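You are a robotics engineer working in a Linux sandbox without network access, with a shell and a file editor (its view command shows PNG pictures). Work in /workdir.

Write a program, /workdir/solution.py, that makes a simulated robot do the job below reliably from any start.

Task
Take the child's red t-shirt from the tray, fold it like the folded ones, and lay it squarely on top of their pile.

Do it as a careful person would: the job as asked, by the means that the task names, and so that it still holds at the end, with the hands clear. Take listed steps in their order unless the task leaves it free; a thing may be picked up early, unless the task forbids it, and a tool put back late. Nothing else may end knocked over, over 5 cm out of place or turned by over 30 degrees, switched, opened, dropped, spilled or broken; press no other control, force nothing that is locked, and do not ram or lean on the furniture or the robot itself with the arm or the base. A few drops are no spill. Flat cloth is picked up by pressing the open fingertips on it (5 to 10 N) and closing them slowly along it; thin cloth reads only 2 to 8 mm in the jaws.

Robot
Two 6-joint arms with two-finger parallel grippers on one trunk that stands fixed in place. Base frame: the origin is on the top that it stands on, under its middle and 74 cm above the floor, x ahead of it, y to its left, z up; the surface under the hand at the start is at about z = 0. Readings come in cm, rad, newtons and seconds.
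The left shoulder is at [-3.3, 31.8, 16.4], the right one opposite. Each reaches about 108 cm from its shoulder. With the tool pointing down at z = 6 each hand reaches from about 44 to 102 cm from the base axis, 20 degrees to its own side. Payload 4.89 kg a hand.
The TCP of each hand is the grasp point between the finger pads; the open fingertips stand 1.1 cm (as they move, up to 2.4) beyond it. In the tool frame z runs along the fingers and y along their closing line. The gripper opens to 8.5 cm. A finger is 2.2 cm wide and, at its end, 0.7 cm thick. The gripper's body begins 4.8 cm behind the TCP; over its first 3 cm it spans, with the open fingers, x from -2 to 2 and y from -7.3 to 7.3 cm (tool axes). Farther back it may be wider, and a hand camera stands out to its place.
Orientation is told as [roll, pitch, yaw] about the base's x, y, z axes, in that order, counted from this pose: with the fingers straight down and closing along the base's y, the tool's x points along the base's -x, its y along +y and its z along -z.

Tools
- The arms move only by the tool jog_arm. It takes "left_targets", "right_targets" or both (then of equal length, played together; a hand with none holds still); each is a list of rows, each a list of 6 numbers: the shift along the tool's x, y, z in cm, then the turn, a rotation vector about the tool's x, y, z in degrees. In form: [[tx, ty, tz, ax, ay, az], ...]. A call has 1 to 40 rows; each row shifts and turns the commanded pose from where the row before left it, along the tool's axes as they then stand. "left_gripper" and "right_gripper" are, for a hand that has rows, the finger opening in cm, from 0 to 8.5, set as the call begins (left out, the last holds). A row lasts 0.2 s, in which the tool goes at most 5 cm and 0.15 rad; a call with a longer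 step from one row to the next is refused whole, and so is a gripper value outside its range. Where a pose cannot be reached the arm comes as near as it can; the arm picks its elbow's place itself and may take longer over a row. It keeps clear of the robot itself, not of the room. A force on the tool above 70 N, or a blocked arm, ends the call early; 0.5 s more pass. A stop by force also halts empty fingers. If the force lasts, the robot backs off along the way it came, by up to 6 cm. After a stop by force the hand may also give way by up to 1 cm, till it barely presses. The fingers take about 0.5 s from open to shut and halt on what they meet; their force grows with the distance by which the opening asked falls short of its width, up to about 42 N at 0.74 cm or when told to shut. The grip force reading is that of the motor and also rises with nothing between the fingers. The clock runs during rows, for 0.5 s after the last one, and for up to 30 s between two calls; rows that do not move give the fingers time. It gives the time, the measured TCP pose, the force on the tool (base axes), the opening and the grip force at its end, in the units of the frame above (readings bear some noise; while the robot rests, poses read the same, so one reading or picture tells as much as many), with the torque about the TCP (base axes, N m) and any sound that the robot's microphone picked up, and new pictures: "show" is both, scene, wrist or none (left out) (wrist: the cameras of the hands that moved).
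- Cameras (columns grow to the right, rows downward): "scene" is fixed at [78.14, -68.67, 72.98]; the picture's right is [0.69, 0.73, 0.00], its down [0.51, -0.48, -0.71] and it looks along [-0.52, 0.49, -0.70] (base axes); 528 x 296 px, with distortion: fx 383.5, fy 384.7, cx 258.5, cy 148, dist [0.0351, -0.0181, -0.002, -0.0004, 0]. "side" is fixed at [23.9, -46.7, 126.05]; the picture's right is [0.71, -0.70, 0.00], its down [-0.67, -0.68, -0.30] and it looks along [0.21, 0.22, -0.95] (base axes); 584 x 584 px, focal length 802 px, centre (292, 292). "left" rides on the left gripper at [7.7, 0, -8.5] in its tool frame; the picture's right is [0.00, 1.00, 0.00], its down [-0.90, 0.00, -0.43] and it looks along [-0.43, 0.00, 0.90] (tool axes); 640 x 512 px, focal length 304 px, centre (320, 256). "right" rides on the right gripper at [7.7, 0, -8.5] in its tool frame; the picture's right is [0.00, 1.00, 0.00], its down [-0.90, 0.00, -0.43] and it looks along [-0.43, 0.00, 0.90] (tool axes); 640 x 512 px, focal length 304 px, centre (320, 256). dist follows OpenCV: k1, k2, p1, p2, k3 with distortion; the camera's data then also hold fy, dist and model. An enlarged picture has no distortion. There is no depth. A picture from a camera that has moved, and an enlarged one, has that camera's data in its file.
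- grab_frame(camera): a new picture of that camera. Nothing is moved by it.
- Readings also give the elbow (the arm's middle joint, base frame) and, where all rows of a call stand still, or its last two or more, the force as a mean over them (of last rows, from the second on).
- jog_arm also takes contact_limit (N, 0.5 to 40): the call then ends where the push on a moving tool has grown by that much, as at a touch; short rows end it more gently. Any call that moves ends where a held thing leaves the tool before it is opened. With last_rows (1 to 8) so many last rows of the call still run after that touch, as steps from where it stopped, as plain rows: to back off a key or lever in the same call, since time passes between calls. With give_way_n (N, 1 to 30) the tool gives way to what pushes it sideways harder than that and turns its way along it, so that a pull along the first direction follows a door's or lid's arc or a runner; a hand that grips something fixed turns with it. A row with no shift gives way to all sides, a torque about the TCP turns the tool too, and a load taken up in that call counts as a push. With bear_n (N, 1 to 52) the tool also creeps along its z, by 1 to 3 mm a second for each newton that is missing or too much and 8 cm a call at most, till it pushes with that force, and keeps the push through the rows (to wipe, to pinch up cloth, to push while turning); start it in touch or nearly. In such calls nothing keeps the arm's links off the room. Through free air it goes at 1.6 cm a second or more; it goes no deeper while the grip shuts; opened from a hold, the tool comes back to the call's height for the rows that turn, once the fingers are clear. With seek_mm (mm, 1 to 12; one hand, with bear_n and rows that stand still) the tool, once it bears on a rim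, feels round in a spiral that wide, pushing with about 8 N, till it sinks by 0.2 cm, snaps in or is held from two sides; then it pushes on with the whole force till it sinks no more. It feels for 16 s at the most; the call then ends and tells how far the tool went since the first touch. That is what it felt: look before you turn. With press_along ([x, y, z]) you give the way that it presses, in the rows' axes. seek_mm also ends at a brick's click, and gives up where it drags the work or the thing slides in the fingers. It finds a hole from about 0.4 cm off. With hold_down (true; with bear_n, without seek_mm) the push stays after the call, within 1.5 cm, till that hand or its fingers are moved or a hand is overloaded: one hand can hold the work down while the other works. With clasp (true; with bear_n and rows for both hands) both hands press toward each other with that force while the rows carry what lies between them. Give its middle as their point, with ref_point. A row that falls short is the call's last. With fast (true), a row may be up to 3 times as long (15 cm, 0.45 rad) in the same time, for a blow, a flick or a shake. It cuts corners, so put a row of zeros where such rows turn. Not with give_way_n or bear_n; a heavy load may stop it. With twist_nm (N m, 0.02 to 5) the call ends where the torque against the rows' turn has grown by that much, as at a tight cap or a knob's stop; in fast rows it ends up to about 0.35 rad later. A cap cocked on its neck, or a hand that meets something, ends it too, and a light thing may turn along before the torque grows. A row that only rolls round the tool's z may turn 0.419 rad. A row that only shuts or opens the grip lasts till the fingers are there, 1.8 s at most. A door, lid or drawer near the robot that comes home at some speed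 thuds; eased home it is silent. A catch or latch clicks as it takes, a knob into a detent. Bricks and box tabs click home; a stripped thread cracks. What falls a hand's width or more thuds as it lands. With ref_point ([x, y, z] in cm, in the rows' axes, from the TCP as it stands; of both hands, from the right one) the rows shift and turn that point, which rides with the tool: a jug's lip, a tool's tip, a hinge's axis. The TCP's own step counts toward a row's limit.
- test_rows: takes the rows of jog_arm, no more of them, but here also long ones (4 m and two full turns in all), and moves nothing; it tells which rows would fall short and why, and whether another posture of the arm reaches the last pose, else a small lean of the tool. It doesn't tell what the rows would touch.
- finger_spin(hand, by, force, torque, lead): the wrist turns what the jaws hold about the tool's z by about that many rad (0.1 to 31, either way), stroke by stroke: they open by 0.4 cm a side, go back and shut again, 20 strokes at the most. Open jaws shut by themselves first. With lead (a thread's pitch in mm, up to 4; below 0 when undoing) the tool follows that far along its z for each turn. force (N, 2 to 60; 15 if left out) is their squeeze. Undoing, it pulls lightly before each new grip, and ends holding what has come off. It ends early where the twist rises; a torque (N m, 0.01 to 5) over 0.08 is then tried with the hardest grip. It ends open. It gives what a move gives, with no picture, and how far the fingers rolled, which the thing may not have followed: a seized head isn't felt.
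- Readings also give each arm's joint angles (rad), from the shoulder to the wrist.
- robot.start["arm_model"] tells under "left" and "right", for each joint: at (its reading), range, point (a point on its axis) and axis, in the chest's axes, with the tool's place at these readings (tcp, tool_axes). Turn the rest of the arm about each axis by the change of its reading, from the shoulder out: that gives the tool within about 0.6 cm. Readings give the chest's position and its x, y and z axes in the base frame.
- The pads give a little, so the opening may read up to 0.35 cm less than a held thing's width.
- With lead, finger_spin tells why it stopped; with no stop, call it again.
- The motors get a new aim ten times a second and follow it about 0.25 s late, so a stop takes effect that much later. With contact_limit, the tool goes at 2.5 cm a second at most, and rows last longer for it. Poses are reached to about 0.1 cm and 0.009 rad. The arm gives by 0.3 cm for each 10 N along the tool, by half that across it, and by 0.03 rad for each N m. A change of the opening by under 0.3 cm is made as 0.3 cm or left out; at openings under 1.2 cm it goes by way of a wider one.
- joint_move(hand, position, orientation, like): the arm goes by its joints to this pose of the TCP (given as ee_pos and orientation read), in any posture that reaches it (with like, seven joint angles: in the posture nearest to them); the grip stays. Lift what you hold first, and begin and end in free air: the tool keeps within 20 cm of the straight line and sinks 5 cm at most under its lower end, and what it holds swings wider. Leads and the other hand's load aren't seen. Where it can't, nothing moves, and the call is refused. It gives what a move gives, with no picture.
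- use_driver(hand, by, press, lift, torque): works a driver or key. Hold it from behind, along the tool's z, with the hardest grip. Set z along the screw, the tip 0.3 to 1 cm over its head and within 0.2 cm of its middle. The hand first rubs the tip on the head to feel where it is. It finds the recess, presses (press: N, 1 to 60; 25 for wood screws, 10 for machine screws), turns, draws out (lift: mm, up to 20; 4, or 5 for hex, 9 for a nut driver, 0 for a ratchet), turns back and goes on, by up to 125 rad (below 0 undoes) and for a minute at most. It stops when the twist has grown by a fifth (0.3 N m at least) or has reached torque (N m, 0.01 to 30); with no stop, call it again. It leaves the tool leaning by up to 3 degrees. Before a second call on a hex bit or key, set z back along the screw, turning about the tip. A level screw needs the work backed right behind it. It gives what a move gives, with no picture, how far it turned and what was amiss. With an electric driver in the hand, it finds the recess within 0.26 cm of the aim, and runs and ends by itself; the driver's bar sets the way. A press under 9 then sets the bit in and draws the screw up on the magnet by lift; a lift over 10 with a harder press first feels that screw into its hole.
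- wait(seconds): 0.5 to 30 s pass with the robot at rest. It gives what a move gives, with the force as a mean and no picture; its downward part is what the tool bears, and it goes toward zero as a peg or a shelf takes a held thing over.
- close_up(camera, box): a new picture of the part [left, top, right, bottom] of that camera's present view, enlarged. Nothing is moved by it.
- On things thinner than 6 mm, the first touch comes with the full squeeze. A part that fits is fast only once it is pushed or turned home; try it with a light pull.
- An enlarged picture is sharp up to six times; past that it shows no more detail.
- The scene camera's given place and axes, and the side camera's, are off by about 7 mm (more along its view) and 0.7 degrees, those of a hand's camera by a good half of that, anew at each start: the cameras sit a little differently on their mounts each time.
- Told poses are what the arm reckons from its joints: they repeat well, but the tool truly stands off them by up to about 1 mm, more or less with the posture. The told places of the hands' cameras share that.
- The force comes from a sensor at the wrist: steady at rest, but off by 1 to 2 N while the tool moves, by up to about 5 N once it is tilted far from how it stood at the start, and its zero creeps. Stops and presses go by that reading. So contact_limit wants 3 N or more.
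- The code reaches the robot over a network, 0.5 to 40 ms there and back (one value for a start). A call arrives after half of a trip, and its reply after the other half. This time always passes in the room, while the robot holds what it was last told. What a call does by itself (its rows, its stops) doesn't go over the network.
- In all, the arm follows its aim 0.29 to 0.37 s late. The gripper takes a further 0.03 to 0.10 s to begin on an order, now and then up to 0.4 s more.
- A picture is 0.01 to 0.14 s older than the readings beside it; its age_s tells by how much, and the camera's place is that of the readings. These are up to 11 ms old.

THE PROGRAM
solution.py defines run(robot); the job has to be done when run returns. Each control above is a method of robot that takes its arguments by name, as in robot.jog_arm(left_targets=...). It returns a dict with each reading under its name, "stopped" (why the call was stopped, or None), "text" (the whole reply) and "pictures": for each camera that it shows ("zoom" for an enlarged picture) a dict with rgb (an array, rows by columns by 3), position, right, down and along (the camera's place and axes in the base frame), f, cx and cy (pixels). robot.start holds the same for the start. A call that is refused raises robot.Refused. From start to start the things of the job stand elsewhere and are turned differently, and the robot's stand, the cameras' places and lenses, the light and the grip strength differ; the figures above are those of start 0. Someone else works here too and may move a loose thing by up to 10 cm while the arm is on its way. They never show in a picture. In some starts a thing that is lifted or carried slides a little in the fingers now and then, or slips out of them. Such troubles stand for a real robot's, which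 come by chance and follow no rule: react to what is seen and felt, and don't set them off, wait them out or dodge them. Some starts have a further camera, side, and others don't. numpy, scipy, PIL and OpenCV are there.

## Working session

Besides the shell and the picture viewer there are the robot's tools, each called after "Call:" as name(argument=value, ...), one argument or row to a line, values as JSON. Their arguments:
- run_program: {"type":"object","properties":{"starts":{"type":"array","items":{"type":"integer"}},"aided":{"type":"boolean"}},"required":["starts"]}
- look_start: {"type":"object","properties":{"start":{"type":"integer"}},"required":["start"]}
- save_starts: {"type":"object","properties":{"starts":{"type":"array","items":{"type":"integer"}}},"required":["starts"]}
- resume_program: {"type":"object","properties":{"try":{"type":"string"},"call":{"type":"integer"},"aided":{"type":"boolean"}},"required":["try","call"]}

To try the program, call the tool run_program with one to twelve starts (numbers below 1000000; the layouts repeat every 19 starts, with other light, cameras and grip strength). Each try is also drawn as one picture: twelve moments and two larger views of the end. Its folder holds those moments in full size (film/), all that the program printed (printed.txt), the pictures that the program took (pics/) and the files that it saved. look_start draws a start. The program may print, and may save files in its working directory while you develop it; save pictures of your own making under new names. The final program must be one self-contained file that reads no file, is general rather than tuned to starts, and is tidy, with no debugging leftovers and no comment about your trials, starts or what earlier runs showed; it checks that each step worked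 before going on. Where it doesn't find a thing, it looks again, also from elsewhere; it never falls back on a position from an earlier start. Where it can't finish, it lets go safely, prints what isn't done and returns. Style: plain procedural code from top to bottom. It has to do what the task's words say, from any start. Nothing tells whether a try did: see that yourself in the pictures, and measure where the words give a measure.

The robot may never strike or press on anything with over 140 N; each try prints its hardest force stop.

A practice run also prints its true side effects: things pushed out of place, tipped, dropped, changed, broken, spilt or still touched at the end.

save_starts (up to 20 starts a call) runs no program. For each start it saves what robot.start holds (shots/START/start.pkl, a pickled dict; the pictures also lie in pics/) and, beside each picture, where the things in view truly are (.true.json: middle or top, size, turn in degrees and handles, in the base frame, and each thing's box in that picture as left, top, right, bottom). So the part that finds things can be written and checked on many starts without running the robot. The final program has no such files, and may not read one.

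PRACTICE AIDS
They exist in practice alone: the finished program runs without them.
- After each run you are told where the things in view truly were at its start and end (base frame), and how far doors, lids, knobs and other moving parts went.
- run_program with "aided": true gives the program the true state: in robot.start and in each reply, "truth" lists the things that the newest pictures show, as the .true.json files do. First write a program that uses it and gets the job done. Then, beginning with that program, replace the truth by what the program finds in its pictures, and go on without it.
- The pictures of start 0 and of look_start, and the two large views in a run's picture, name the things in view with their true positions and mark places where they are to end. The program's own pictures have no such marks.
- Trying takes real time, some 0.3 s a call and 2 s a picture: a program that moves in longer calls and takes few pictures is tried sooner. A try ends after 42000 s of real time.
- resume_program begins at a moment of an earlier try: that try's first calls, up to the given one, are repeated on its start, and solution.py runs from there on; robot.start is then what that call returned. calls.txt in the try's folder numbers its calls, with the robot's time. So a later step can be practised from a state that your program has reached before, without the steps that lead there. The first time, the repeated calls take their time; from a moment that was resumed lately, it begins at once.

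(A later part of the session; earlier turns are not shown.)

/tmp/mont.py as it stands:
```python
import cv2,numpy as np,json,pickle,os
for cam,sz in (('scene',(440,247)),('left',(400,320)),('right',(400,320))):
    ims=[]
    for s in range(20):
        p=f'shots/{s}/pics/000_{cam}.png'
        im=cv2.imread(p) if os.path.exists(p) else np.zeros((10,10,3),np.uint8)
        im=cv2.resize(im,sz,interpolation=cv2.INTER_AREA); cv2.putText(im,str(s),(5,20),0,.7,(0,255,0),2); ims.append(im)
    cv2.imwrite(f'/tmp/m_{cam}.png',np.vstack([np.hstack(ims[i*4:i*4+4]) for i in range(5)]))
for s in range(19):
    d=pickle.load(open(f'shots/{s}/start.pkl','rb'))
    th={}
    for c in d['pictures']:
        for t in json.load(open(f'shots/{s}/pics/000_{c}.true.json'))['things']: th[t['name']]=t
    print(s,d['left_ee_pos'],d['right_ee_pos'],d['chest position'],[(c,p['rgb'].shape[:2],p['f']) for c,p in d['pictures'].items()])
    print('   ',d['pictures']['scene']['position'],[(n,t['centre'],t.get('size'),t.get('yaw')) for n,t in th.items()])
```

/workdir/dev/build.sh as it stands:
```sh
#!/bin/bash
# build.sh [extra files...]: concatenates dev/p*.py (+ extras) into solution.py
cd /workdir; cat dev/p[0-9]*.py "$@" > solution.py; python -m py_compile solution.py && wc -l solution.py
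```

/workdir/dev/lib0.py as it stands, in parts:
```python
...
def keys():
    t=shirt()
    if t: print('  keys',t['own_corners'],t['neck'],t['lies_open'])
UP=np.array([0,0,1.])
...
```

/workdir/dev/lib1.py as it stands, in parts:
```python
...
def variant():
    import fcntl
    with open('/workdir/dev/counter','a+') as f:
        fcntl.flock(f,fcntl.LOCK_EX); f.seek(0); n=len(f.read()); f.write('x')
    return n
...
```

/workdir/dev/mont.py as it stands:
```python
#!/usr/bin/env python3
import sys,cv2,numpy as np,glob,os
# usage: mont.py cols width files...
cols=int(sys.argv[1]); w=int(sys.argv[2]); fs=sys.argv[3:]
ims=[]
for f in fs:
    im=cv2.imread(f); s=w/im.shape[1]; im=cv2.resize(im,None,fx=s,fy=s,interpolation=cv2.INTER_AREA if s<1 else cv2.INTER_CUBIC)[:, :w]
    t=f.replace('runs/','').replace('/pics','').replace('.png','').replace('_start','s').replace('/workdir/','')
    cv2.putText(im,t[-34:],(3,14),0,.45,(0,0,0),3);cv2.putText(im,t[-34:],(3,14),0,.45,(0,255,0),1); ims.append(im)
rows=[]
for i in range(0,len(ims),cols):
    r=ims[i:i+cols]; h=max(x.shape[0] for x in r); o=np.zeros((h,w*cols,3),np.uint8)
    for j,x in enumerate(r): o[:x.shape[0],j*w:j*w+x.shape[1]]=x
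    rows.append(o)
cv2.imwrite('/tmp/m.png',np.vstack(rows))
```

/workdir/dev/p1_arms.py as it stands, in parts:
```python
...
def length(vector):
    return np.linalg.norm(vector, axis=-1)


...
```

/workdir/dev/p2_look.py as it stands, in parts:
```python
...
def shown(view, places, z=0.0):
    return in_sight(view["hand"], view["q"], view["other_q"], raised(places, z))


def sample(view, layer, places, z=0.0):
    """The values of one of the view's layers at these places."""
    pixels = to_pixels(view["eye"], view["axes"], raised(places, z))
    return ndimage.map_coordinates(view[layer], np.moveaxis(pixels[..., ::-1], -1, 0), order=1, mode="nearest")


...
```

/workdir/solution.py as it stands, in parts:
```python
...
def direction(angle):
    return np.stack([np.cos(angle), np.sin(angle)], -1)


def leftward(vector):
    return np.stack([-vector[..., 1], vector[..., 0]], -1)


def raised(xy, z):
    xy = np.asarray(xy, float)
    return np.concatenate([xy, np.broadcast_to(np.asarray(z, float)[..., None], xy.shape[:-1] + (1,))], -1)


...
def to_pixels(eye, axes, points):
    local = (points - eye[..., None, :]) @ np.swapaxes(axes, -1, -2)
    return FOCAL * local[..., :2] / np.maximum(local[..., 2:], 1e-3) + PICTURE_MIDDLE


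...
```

Call:
run_program(
  starts=[392,393,394,395,396,397,398],
)

```text
start 392: the program ran to its end; ended at 17 s after 10 calls; force stops 0; side effects: none; picture: runs/015_start392/film.png
truly, at the start (base frame, cm): small red t-shirt middle [53.3, -47.0, 3.9], its own corners (two of the hem, then the upper outer ends) [[57.8, -48.3, 0.7], [54.2, -46.1, 0.5], [51.8, -38.6, 0.5], [51.3, -57.2, 0.5]], the middle of its top edge [47.9, -46.3, 1.1], 21% lying open; wash tray middle [52.7, -47.5, 1.6], turned 68.0 degrees; folded t-shirt middle [53.4, 23.5, 3.9], turned 65.0 degrees; folded t-shirt middle [54.0, 23.7, 1.8], turned 62.0 degrees; linen board middle [53.7, 23.9, 0.4], turned 63.0 degrees
truly, at the end (base frame, cm): small red t-shirt middle [53.3, -47.0, 3.9], its own corners (two of the hem, then the upper outer ends) [[57.8, -48.3, 0.7], [54.2, -46.1, 0.5], [51.8, -38.6, 0.5], [51.3, -57.2, 0.5]], the middle of its top edge [47.9, -46.3, 1.1], 21% lying open; wash tray middle [52.7, -47.5, 1.6], turned 68.0 degrees

start 393: the program ran to its end; ended at 29 s after 14 calls; force stops 0; side effects: none; picture: runs/015_start393/film.png
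truly, at the start (base frame, cm): small red t-shirt middle [37.1, -2.6, 3.9], its own corners (two of the hem, then the upper outer ends) [[40.7, 0.4, 0.7], [36.9, -1.3, 0.5], [29.3, 0.9, 0.5], [44.4, -10.0, 0.5]], the middle of its top edge [33.5, -6.7, 1.1], 21% lying open; wash tray middle [37.2, -3.4, 1.6], turned 123.0 degrees
truly, at the end (base frame, cm): small red t-shirt middle [37.1, -2.6, 3.9], its own corners (two of the hem, then the upper outer ends) [[40.7, 0.4, 0.7], [36.9, -1.3, 0.5], [29.3, 0.9, 0.5], [44.4, -10.0, 0.5]], the middle of its top edge [33.5, -6.7, 1.1], 21% lying open; wash tray middle [37.2, -3.4, 1.6], turned 123.0 degrees; folded t-shirt middle [-15.4, 47.5, 3.9], turned 143.0 degrees; folded t-shirt middle [-15.7, 47.6, 1.8], turned 141.0 degrees

start 394: the program ran to its end; ended at 29 s after 14 calls; force stops 0; side effects: none; picture: runs/015_start394/film.png
truly, at the start (base frame, cm): small red t-shirt middle [28.4, 0.5, 3.9], its own corners (two of the hem, then the upper outer ends) [[30.2, 4.7, 0.7], [27.6, 1.5, 0.5], [19.8, 0.1, 0.5], [38.2, -2.9, 0.5]], the middle of its top edge [27.0, -4.9, 1.1], 21% lying open; wash tray middle [28.8, -0.2, 1.6], turned 150.0 degrees
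truly, at the end (base frame, cm): small red t-shirt middle [28.4, 0.5, 3.9], its own corners (two of the hem, then the upper outer ends) [[30.2, 4.7, 0.7], [27.6, 1.5, 0.5], [19.8, 0.1, 0.5], [38.2, -2.9, 0.5]], the middle of its top edge [27.0, -4.9, 1.1], 21% lying open; wash tray middle [28.8, -0.2, 1.6], turned 150.0 degrees; folded t-shirt middle [-20.2, 49.0, 3.9], turned 149.0 degrees; folded t-shirt middle [-20.5, 49.0, 1.8], turned 146.0 degrees

start 395: the program ran to its end; ended at 17 s after 10 calls; force stops 0; side effects: none; picture: runs/015_start395/film.png
truly, at the start (base frame, cm): small red t-shirt middle [36.0, -50.9, 3.9], its own corners (two of the hem, then the upper outer ends) [[40.5, -52.1, 0.7], [36.9, -49.9, 0.5], [34.6, -42.4, 0.5], [33.9, -61.0, 0.5]], the middle of its top edge [30.5, -50.1, 1.1], 20% lying open; wash tray middle [35.4, -51.3, 1.6], turned 67.0 degrees; folded t-shirt middle [36.7, 18.6, 3.9], turned 60.0 degrees; folded t-shirt middle [37.4, 18.8, 1.8], turned 58.0 degrees; linen board middle [37.0, 18.9, 0.4], turned 59.0 degrees
truly, at the end (base frame, cm): small red t-shirt middle [36.0, -50.9, 3.9], its own corners (two of the hem, then the upper outer ends) [[40.5, -52.1, 0.7], [36.9, -49.9, 0.5], [34.6, -42.4, 0.5], [33.9, -61.0, 0.5]], the middle of its top edge [30.5, -50.1, 1.1], 20% lying open; wash tray middle [35.4, -51.3, 1.6], turned 67.0 degrees

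start 396: the program ran to its end; ended at 30 s after 14 calls; force stops 0; side effects: none; picture: runs/015_start396/film.png
truly, at the start (base frame, cm): small red t-shirt middle [32.5, -1.0, 3.9], its own corners (two of the hem, then the upper outer ends) [[34.4, 3.2, 0.7], [31.7, 0.0, 0.5], [23.9, -1.1, 0.5], [42.2, -4.8, 0.5]], the middle of its top edge [30.9, -6.3, 1.1], 20% lying open; wash tray middle [32.8, -1.7, 1.6], turned 148.0 degrees
truly, at the end (base frame, cm): small red t-shirt middle [32.5, -1.0, 3.9], its own corners (two of the hem, then the upper outer ends) [[34.4, 3.2, 0.7], [31.7, 0.0, 0.5], [23.9, -1.1, 0.5], [42.2, -4.8, 0.5]], the middle of its top edge [30.9, -6.3, 1.1], 20% lying open; wash tray middle [32.8, -1.7, 1.6], turned 148.0 degrees; folded t-shirt middle [-21.7, 50.7, 3.9], turned 131.0 degrees; folded t-shirt middle [-22.4, 51.7, 1.8], turned 128.0 degrees; linen board middle [-21.9, 51.1, 0.4], turned 130.0 degrees

start 397: the program ran to its end; ended at 17 s after 10 calls; force stops 0; side effects: none; picture: runs/015_start397/film.png
truly, at the start (base frame, cm): small red t-shirt middle [57.1, -46.1, 3.9], its own corners (two of the hem, then the upper outer ends) [[61.4, -44.3, 0.7], [57.2, -44.8, 0.5], [50.7, -40.4, 0.5], [61.7, -55.4, 0.5]], the middle of its top edge [52.3, -48.9, 1.1], 21% lying open; wash tray middle [56.9, -46.8, 1.6], turned 105.0 degrees; folded t-shirt middle [54.5, 16.6, 3.9], turned 67.0 degrees; folded t-shirt middle [55.0, 16.8, 1.8], turned 65.0 degrees; linen board middle [54.8, 17.0, 0.4], turned 66.0 degrees
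truly, at the end (base frame, cm): small red t-shirt middle [57.1, -46.1, 3.9], its own corners (two of the hem, then the upper outer ends) [[61.4, -44.3, 0.7], [57.2, -44.8, 0.5], [50.7, -40.4, 0.5], [61.7, -55.4, 0.5]], the middle of its top edge [52.3, -48.9, 1.1], 21% lying open; wash tray middle [56.9, -46.8, 1.6], turned 105.0 degrees

start 398: the program ran to its end; ended at 17 s after 10 calls; force stops 0; side effects: none; picture: runs/015_start398/film.png
truly, at the start (base frame, cm): small red t-shirt middle [59.2, -20.6, 3.9], its own corners (two of the hem, then the upper outer ends) [[62.9, -17.8, 0.7], [59.1, -19.3, 0.5], [51.6, -16.7, 0.5], [66.1, -28.4, 0.5]], the middle of its top edge [55.3, -24.5, 1.1], 20% lying open; wash tray middle [59.2, -21.4, 1.6], turned 120.0 degrees
truly, at the end (base frame, cm): small red t-shirt middle [59.2, -20.6, 3.9], its own corners (two of the hem, then the upper outer ends) [[62.9, -17.8, 0.7], [59.1, -19.3, 0.5], [51.6, -16.7, 0.5], [66.1, -28.4, 0.5]], the middle of its top edge [55.3, -24.5, 1.1], 20% lying open; wash tray middle [59.2, -21.4, 1.6], turned 120.0 degrees
```

```bash
cd /workdir; cat runs/014_start382/log.txt; python dev/mont.py 4 460 $(ls runs/014_start382/pics/0*_{left,right}.png | grep -v 000_ | sort) runs/014_start385/pics/00[1-9]_*.png
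```

```text
survey right [ 24. -32.  62.] [ 0.06  0.09 -0.99] 5.1 0.7
survey left [24. 32. 62.] [ 0.06 -0.09 -0.99] 10.3 0.9
survey left [-15.  57.  62.] [-0.14 -0.15 -0.98] 16.6 1.0
survey right [-12. -10.  62.] [-0.05 -0.1  -0.99] 22.6 1.2
[-17.0177049   50.37805766]
pile left [-17.  59.  46.] [ 0.17 -0.02 -0.99] 24.3 1.4
pile2 left [-8. 50. 54.] [-0.07  0.23 -0.97] 25.9 1.6
[36.10242399 -3.29161413]
heap right [36. -3. 46.] [ 0.22 -0.09 -0.97] 29.7 1.9
```

View /tmp/m.png

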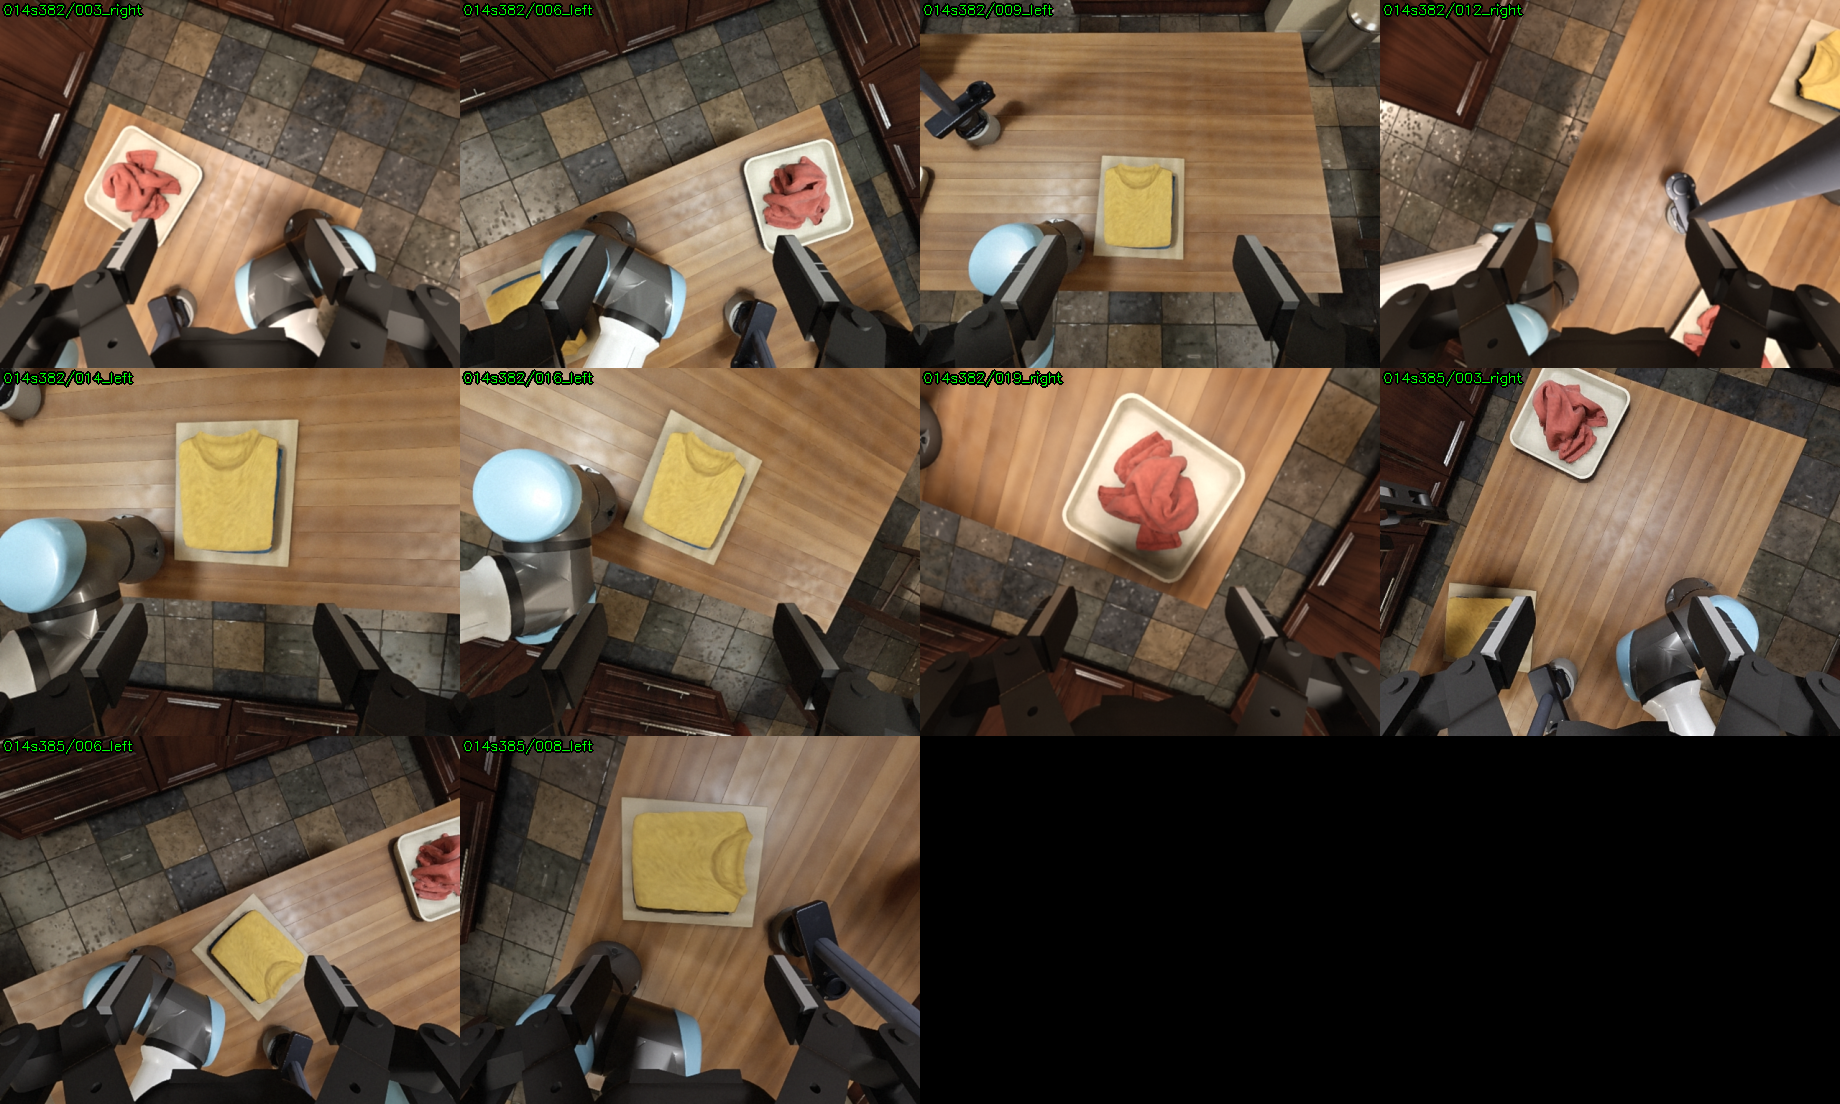

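```bash
cd /workdir
cat > dev/data.py <<'E'
import sys,pickle,glob,json,numpy as np,cv2
sys.path[:0]=['/workdir','/workdir/dev']
import solution as S
def views(lay):
    vs=pickle.load(open(glob.glob(f'/workdir/runs/01[45]_start{380+lay}/views.pkl')[0],'rb'))
    for v in vs:
        for k in('hue','warmth','light'): v[k]=v[k].astype('f4')
    return vs
def truth(lay):
    o={}
    for f in glob.glob(f'/workdir/shots/{lay}/pics/*.true.json')+glob.glob(f'/workdir/runs/005_start{lay}/pics/*.true.json'):
        for t in json.load(open(f))['things']:
            n=t['name']+(' low' if t['name']=='folded t-shirt' and t['centre'][2]<3 else ''); o[n]=t
    return o
def rgb(v):
    h,w,l=v['hue'],v['warmth'],v['light']; g=l-h/3; r=l+h/6+w/2; b=l+h/6-w/2
    return np.clip(np.exp(np.dstack([b,g,r]))-4,0,255).astype('u1')
def ortho(v,P,z=0):
    return cv2.remap(rgb(v),S.to_pixels(v['eye'],v['axes'],S.raised(P,z)).astype('f4'),None,cv2.INTER_CUBIC)
def patch(c,ang,half,sc):
    t=half-np.arange(int(2*half*sc))/sc; e=S.direction(ang); return c+t[:,None,None]*e+t[None,:,None]*S.leftward(e)
def sheet(ims,cols):
    ims=list(ims)
    while len(ims)%cols: ims.append(0*ims[0])
    cv2.imwrite('/tmp/m.png',np.vstack([np.hstack(ims[i:i+cols]) for i in range(0,len(ims),cols)]))
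def label(im,s): cv2.putText(im,str(s),(3,14),0,.5,(0,0,0),3); cv2.putText(im,str(s),(3,14),0,.5,(0,255,0),1); return im
E
cat > /tmp/t2.py <<'E'
import sys; sys.path.insert(0,'/workdir/dev')
from data import *
ims=[]
for lay in (0,2,5,9,13,15,17,7):
    v=views(lay)[-1]; T=truth(lay); t=T['wash tray']; c=np.array(t['centre'][:2]); a=np.radians(t['yaw']-81); sc=14
    im=ortho(v,patch(c,a,16,sc),.8); e=S.direction(a)
    for i,p in enumerate(T['small red t-shirt']['own_corners']+[T['small red t-shirt']['neck']]):
        d=np.array(p[:2])-c; cv2.circle(im,(int((16-d@S.leftward(e))*sc),int((16-d@e)*sc)),3,(255,0,0) if i<2 else (0,255,0) if i<4 else (0,255,255),-1)
    ims.append(label(im,(lay,v['hand'],(v['eye']-np.r_[c,0]).round().tolist())))
sheet(ims,4)
E
python /tmp/t2.py
```

```text
(no output)
```

View /tmp/m.png

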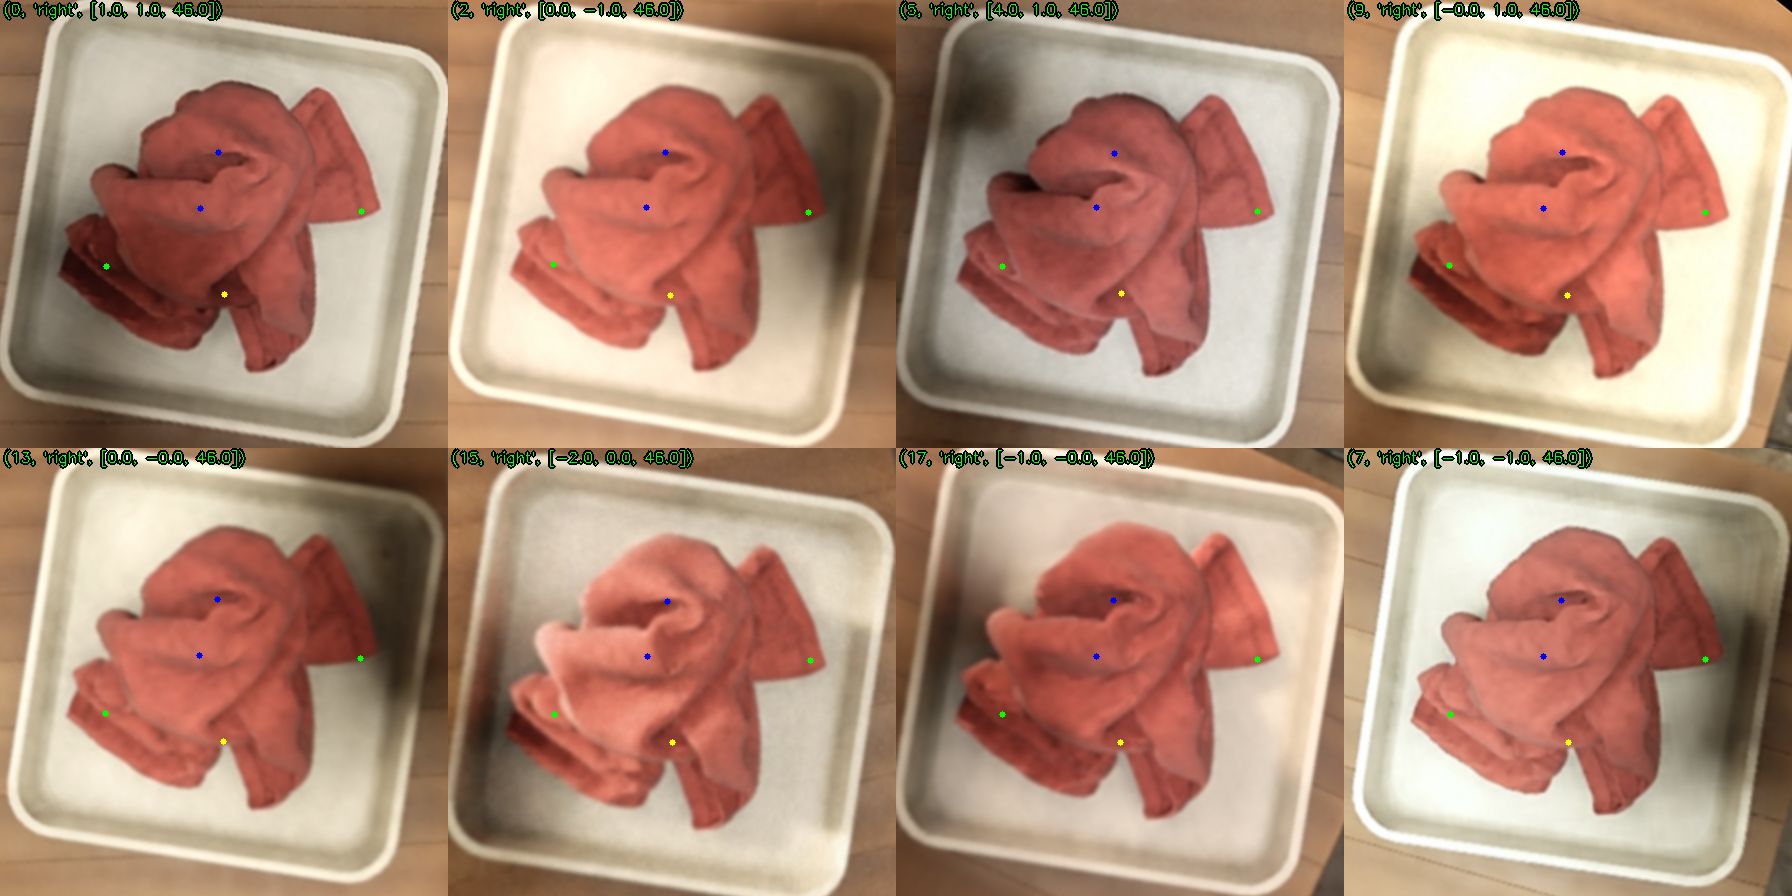

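```bash
cd /workdir; cat > /tmp/t3.py <<'E'
import sys; sys.path.insert(0,'/workdir/dev')
from data import *
G=np.stack(np.meshgrid(np.arange(-110,110.),np.arange(-110,110.),indexing='ij'),-1); F=G.reshape(-1,2)
stand=(abs(F[:,0]-6)<16)&(abs(F[:,1])<34)
ims=[]
for lay in (0,2,6,5,13,15):
    vs=[v for v in views(lay) if v['name']=='survey']
    L=[]
    for v in vs:
        seen=S.shown(v,F)&(S.length(F-v['eye'][:2])<85); t=np.stack([S.sample(v,k,F) for k in('hue','warmth','light')],-1); w=np.median(t[seen&stand],0)
        print(lay,v['hand'],(seen&stand).sum(),w.round(2)); d=t-w; d[~seen]=np.nan; L.append(d)
    L=np.array(L); 
    with np.errstate(all='ignore'):
        import warnings; warnings.simplefilter('ignore'); m=np.nanmean(L,0).reshape(220,220,3)[::-1,::-1]
    for k,s in ((0,.3),(1,.4),(2,1.2)):
        x=np.clip(128+127*np.nan_to_num(m[...,k])/s,0,255).astype('u1'); im=cv2.applyColorMap(x,cv2.COLORMAP_TURBO); im[np.isnan(m[...,k])]=0
        ims.append(label(cv2.resize(im,None,fx=1.4,fy=1.4),(lay,k)))
sheet(ims,6)
E
python /tmp/t3.py
```

```text
0 right 667 [-0.04  0.61  4.61]
0 left 676 [-0.02  0.5   4.67]
2 right 674 [-0.01  0.5   5.1 ]
2 left 675 [-0.06  0.35  5.09]
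2 left 1204 [-0.07  0.43  4.95]
2 right 999 [-0.    0.47  5.11]
6 right 682 [-0.03  0.37  5.16]
6 left 677 [-0.05  0.29  5.02]
6 left 1183 [-0.08  0.4   4.93]
6 right 1000 [-0.02  0.4   5.18]
5 right 675 [-0.03  0.56  4.75]
5 left 677 [-0.09  0.61  4.84]
13 right 671 [-0.04  0.5   5.09]
13 left 680 [-0.04  0.4   5.14]
13 left 1191 [-0.05  0.48  4.99]
13 right 1005 [-0.04  0.45  5.11]
15 right 675 [-0.09  0.82  4.7 ]
15 left 677 [-0.06  0.53  4.68]
```

View /tmp/m.png

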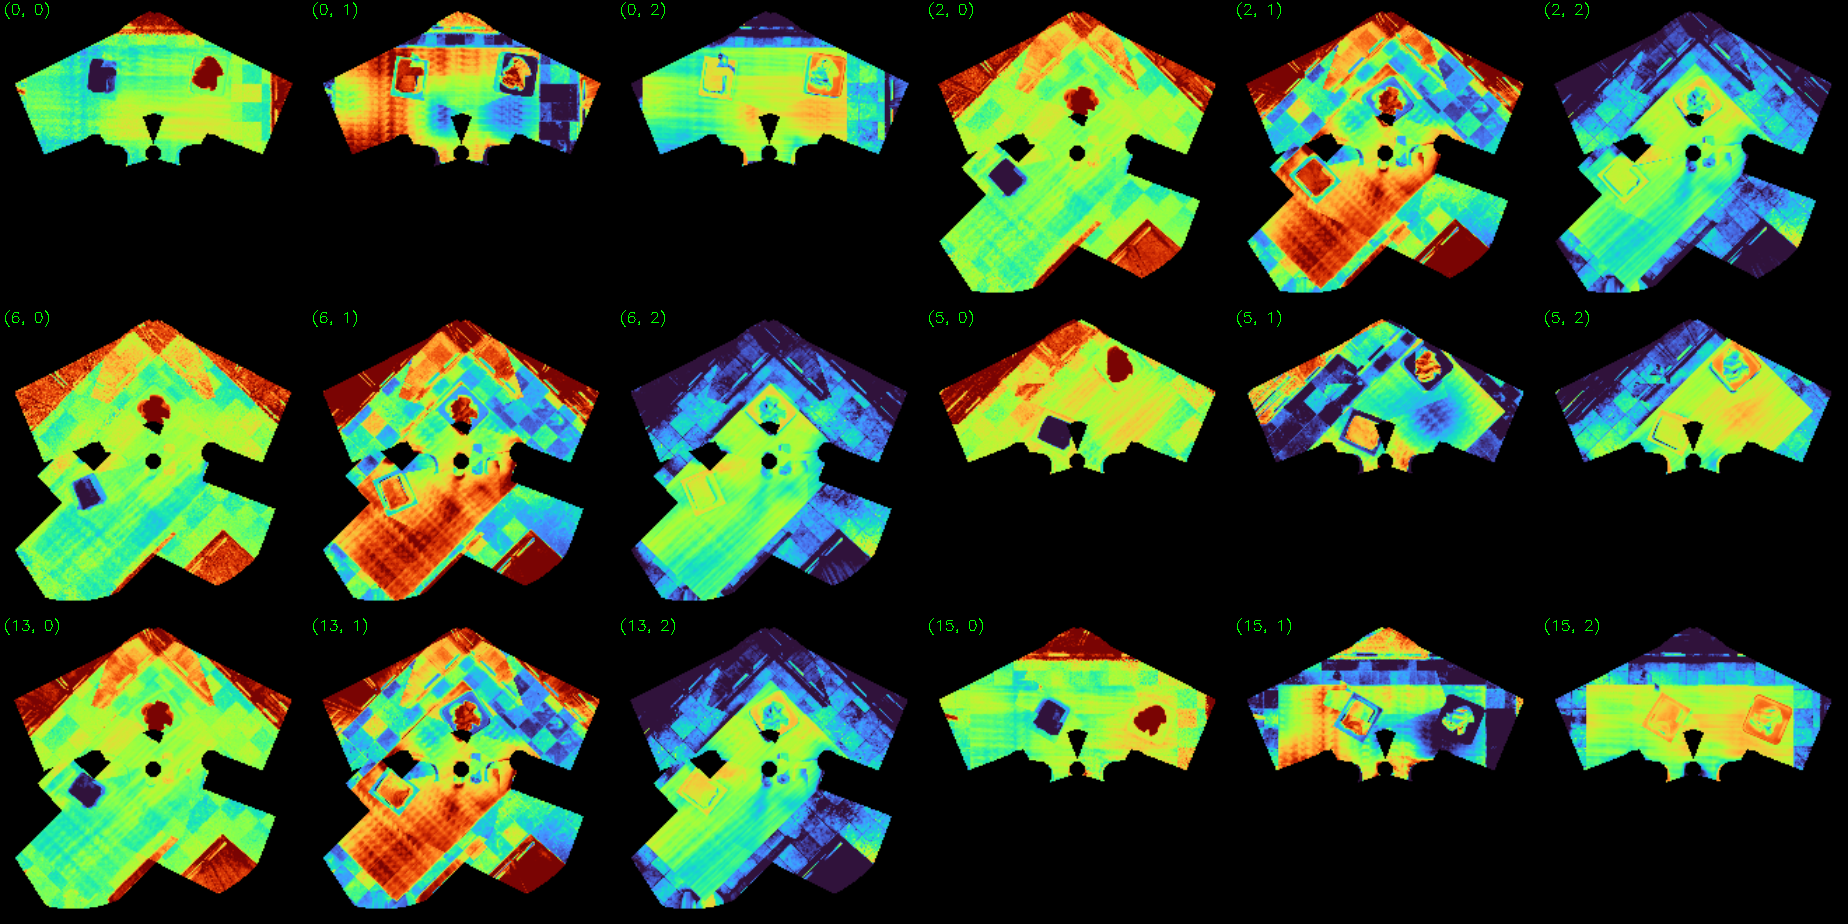

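```bash
cd /workdir; cat > /tmp/t3.py <<'E'
import sys,warnings; sys.path.insert(0,'/workdir/dev'); warnings.simplefilter('ignore')
from data import *
G=np.stack(np.meshgrid(np.arange(-110,110.),np.arange(-110,110.),indexing='ij'),-1); F=G.reshape(-1,2)
stand=(abs(F[:,0]-6)<16)&(abs(F[:,1])<34)
def stretch(values,scores):
    total=np.cumsum(np.bincount(np.rint(values+160).astype(int),scores,321))
    a,b=total[:160].argmin(),160+total[160:].argmax()
    return np.array([a,b])-159.5,total[b]-total[a]
ims=[]
for lay in range(19):
    vs=[v for v in views(lay) if v['name']=='survey']
    L=[]
    for v in vs:
        im=rgb(v).astype('f4'); v['tint']=im[...,2]-im[...,0]
        seen=S.shown(v,F)&(S.length(F-v['eye'][:2])<85); t=S.sample(v,'tint',F); w=np.median(t[seen&stand])
        d=t/w; d[~seen]=np.nan; L.append(d)
    m=np.nanmax(L,0); sc=np.where(np.isnan(m),-.02,np.clip((m-.6)*5,-1,1)); best=None
    for ang in np.radians(np.arange(0,90,1.)):
        A=np.array([S.direction(ang),S.leftward(S.direction(ang))]); ab=F@A.T; R=np.array([[-25,25.],[-25,25]])
        for k in (0,1,0,1):
            ins=(ab[:,1-k]>R[1-k,0])&(ab[:,1-k]<R[1-k,1]); R[k],tot=stretch(ab[ins,k],sc[ins])
        if best is None or tot>best[0]: best=tot,ang,R.copy(),A
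    tot,ang,R,A=best; print(lay,round(np.degrees(ang)),R.tolist(),np.diff(R).ravel())
    x=np.clip(np.nan_to_num(m)*170,0,255).astype('u1').reshape(220,220)[::-1,::-1]; im=cv2.applyColorMap(x,cv2.COLORMAP_TURBO); im[x==0]=0
    im=cv2.resize(im,None,fx=1.7,fy=1.7); C=np.array([[R[0,i],R[1,j]] for i,j in((0,0),(0,1),(1,1),(1,0))])@A
    cv2.polylines(im,[((109.5-C[:,::-1])*1.7).round().astype('i4')],True,(255,255,255)); ims.append(label(im[:340],lay))
sheet(ims[:15],5)
E
python /tmp/t3.py
```

```text
0 0 [[-5.5, 75.5], [-55.5, 90.5]] [ 81. 146.]
1 0 [[-5.5, 75.5], [-55.5, 90.5]] [ 81. 146.]
2 45 [[-36.5, 45.5], [-46.5, 101.5]] [ 82. 148.]
3 44 [[-35.5, 45.5], [-46.5, 100.5]] [ 81. 147.]
4 0 [[-4.5, 75.5], [-65.5, 80.5]] [ 80. 146.]
5 46 [[-36.5, 44.5], [-85.5, 28.5]] [ 81. 114.]
6 46 [[-39.5, 40.5], [-40.5, 104.5]] [ 80. 145.]
7 45 [[-36.5, 45.5], [-46.5, 100.5]] [ 82. 147.]
8 46 [[-36.5, 44.5], [-85.5, 28.5]] [ 81. 114.]
9 0 [[-4.5, 75.5], [-56.5, 88.5]] [ 80. 145.]
10 0 [[-7.5, 60.5], [-51.5, 94.5]] [ 68. 146.]
11 45 [[-40.5, 40.5], [-41.5, 105.5]] [ 81. 147.]
12 0 [[-4.5, 76.5], [-67.5, 80.5]] [ 81. 148.]
13 45 [[-34.5, 45.5], [-46.5, 100.5]] [ 80. 147.]
14 45 [[-41.5, 40.5], [-41.5, 105.5]] [ 82. 147.]
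15 0 [[-6.5, 60.5], [-71.5, 76.5]] [ 67. 148.]
16 45 [[-41.5, 40.5], [-41.5, 105.5]] [ 82. 147.]
17 0 [[-5.5, 76.5], [-66.5, 81.5]] [ 82. 148.]
18 45 [[-34.5, 45.5], [-76.5, 31.5]] [ 80. 108.]
```

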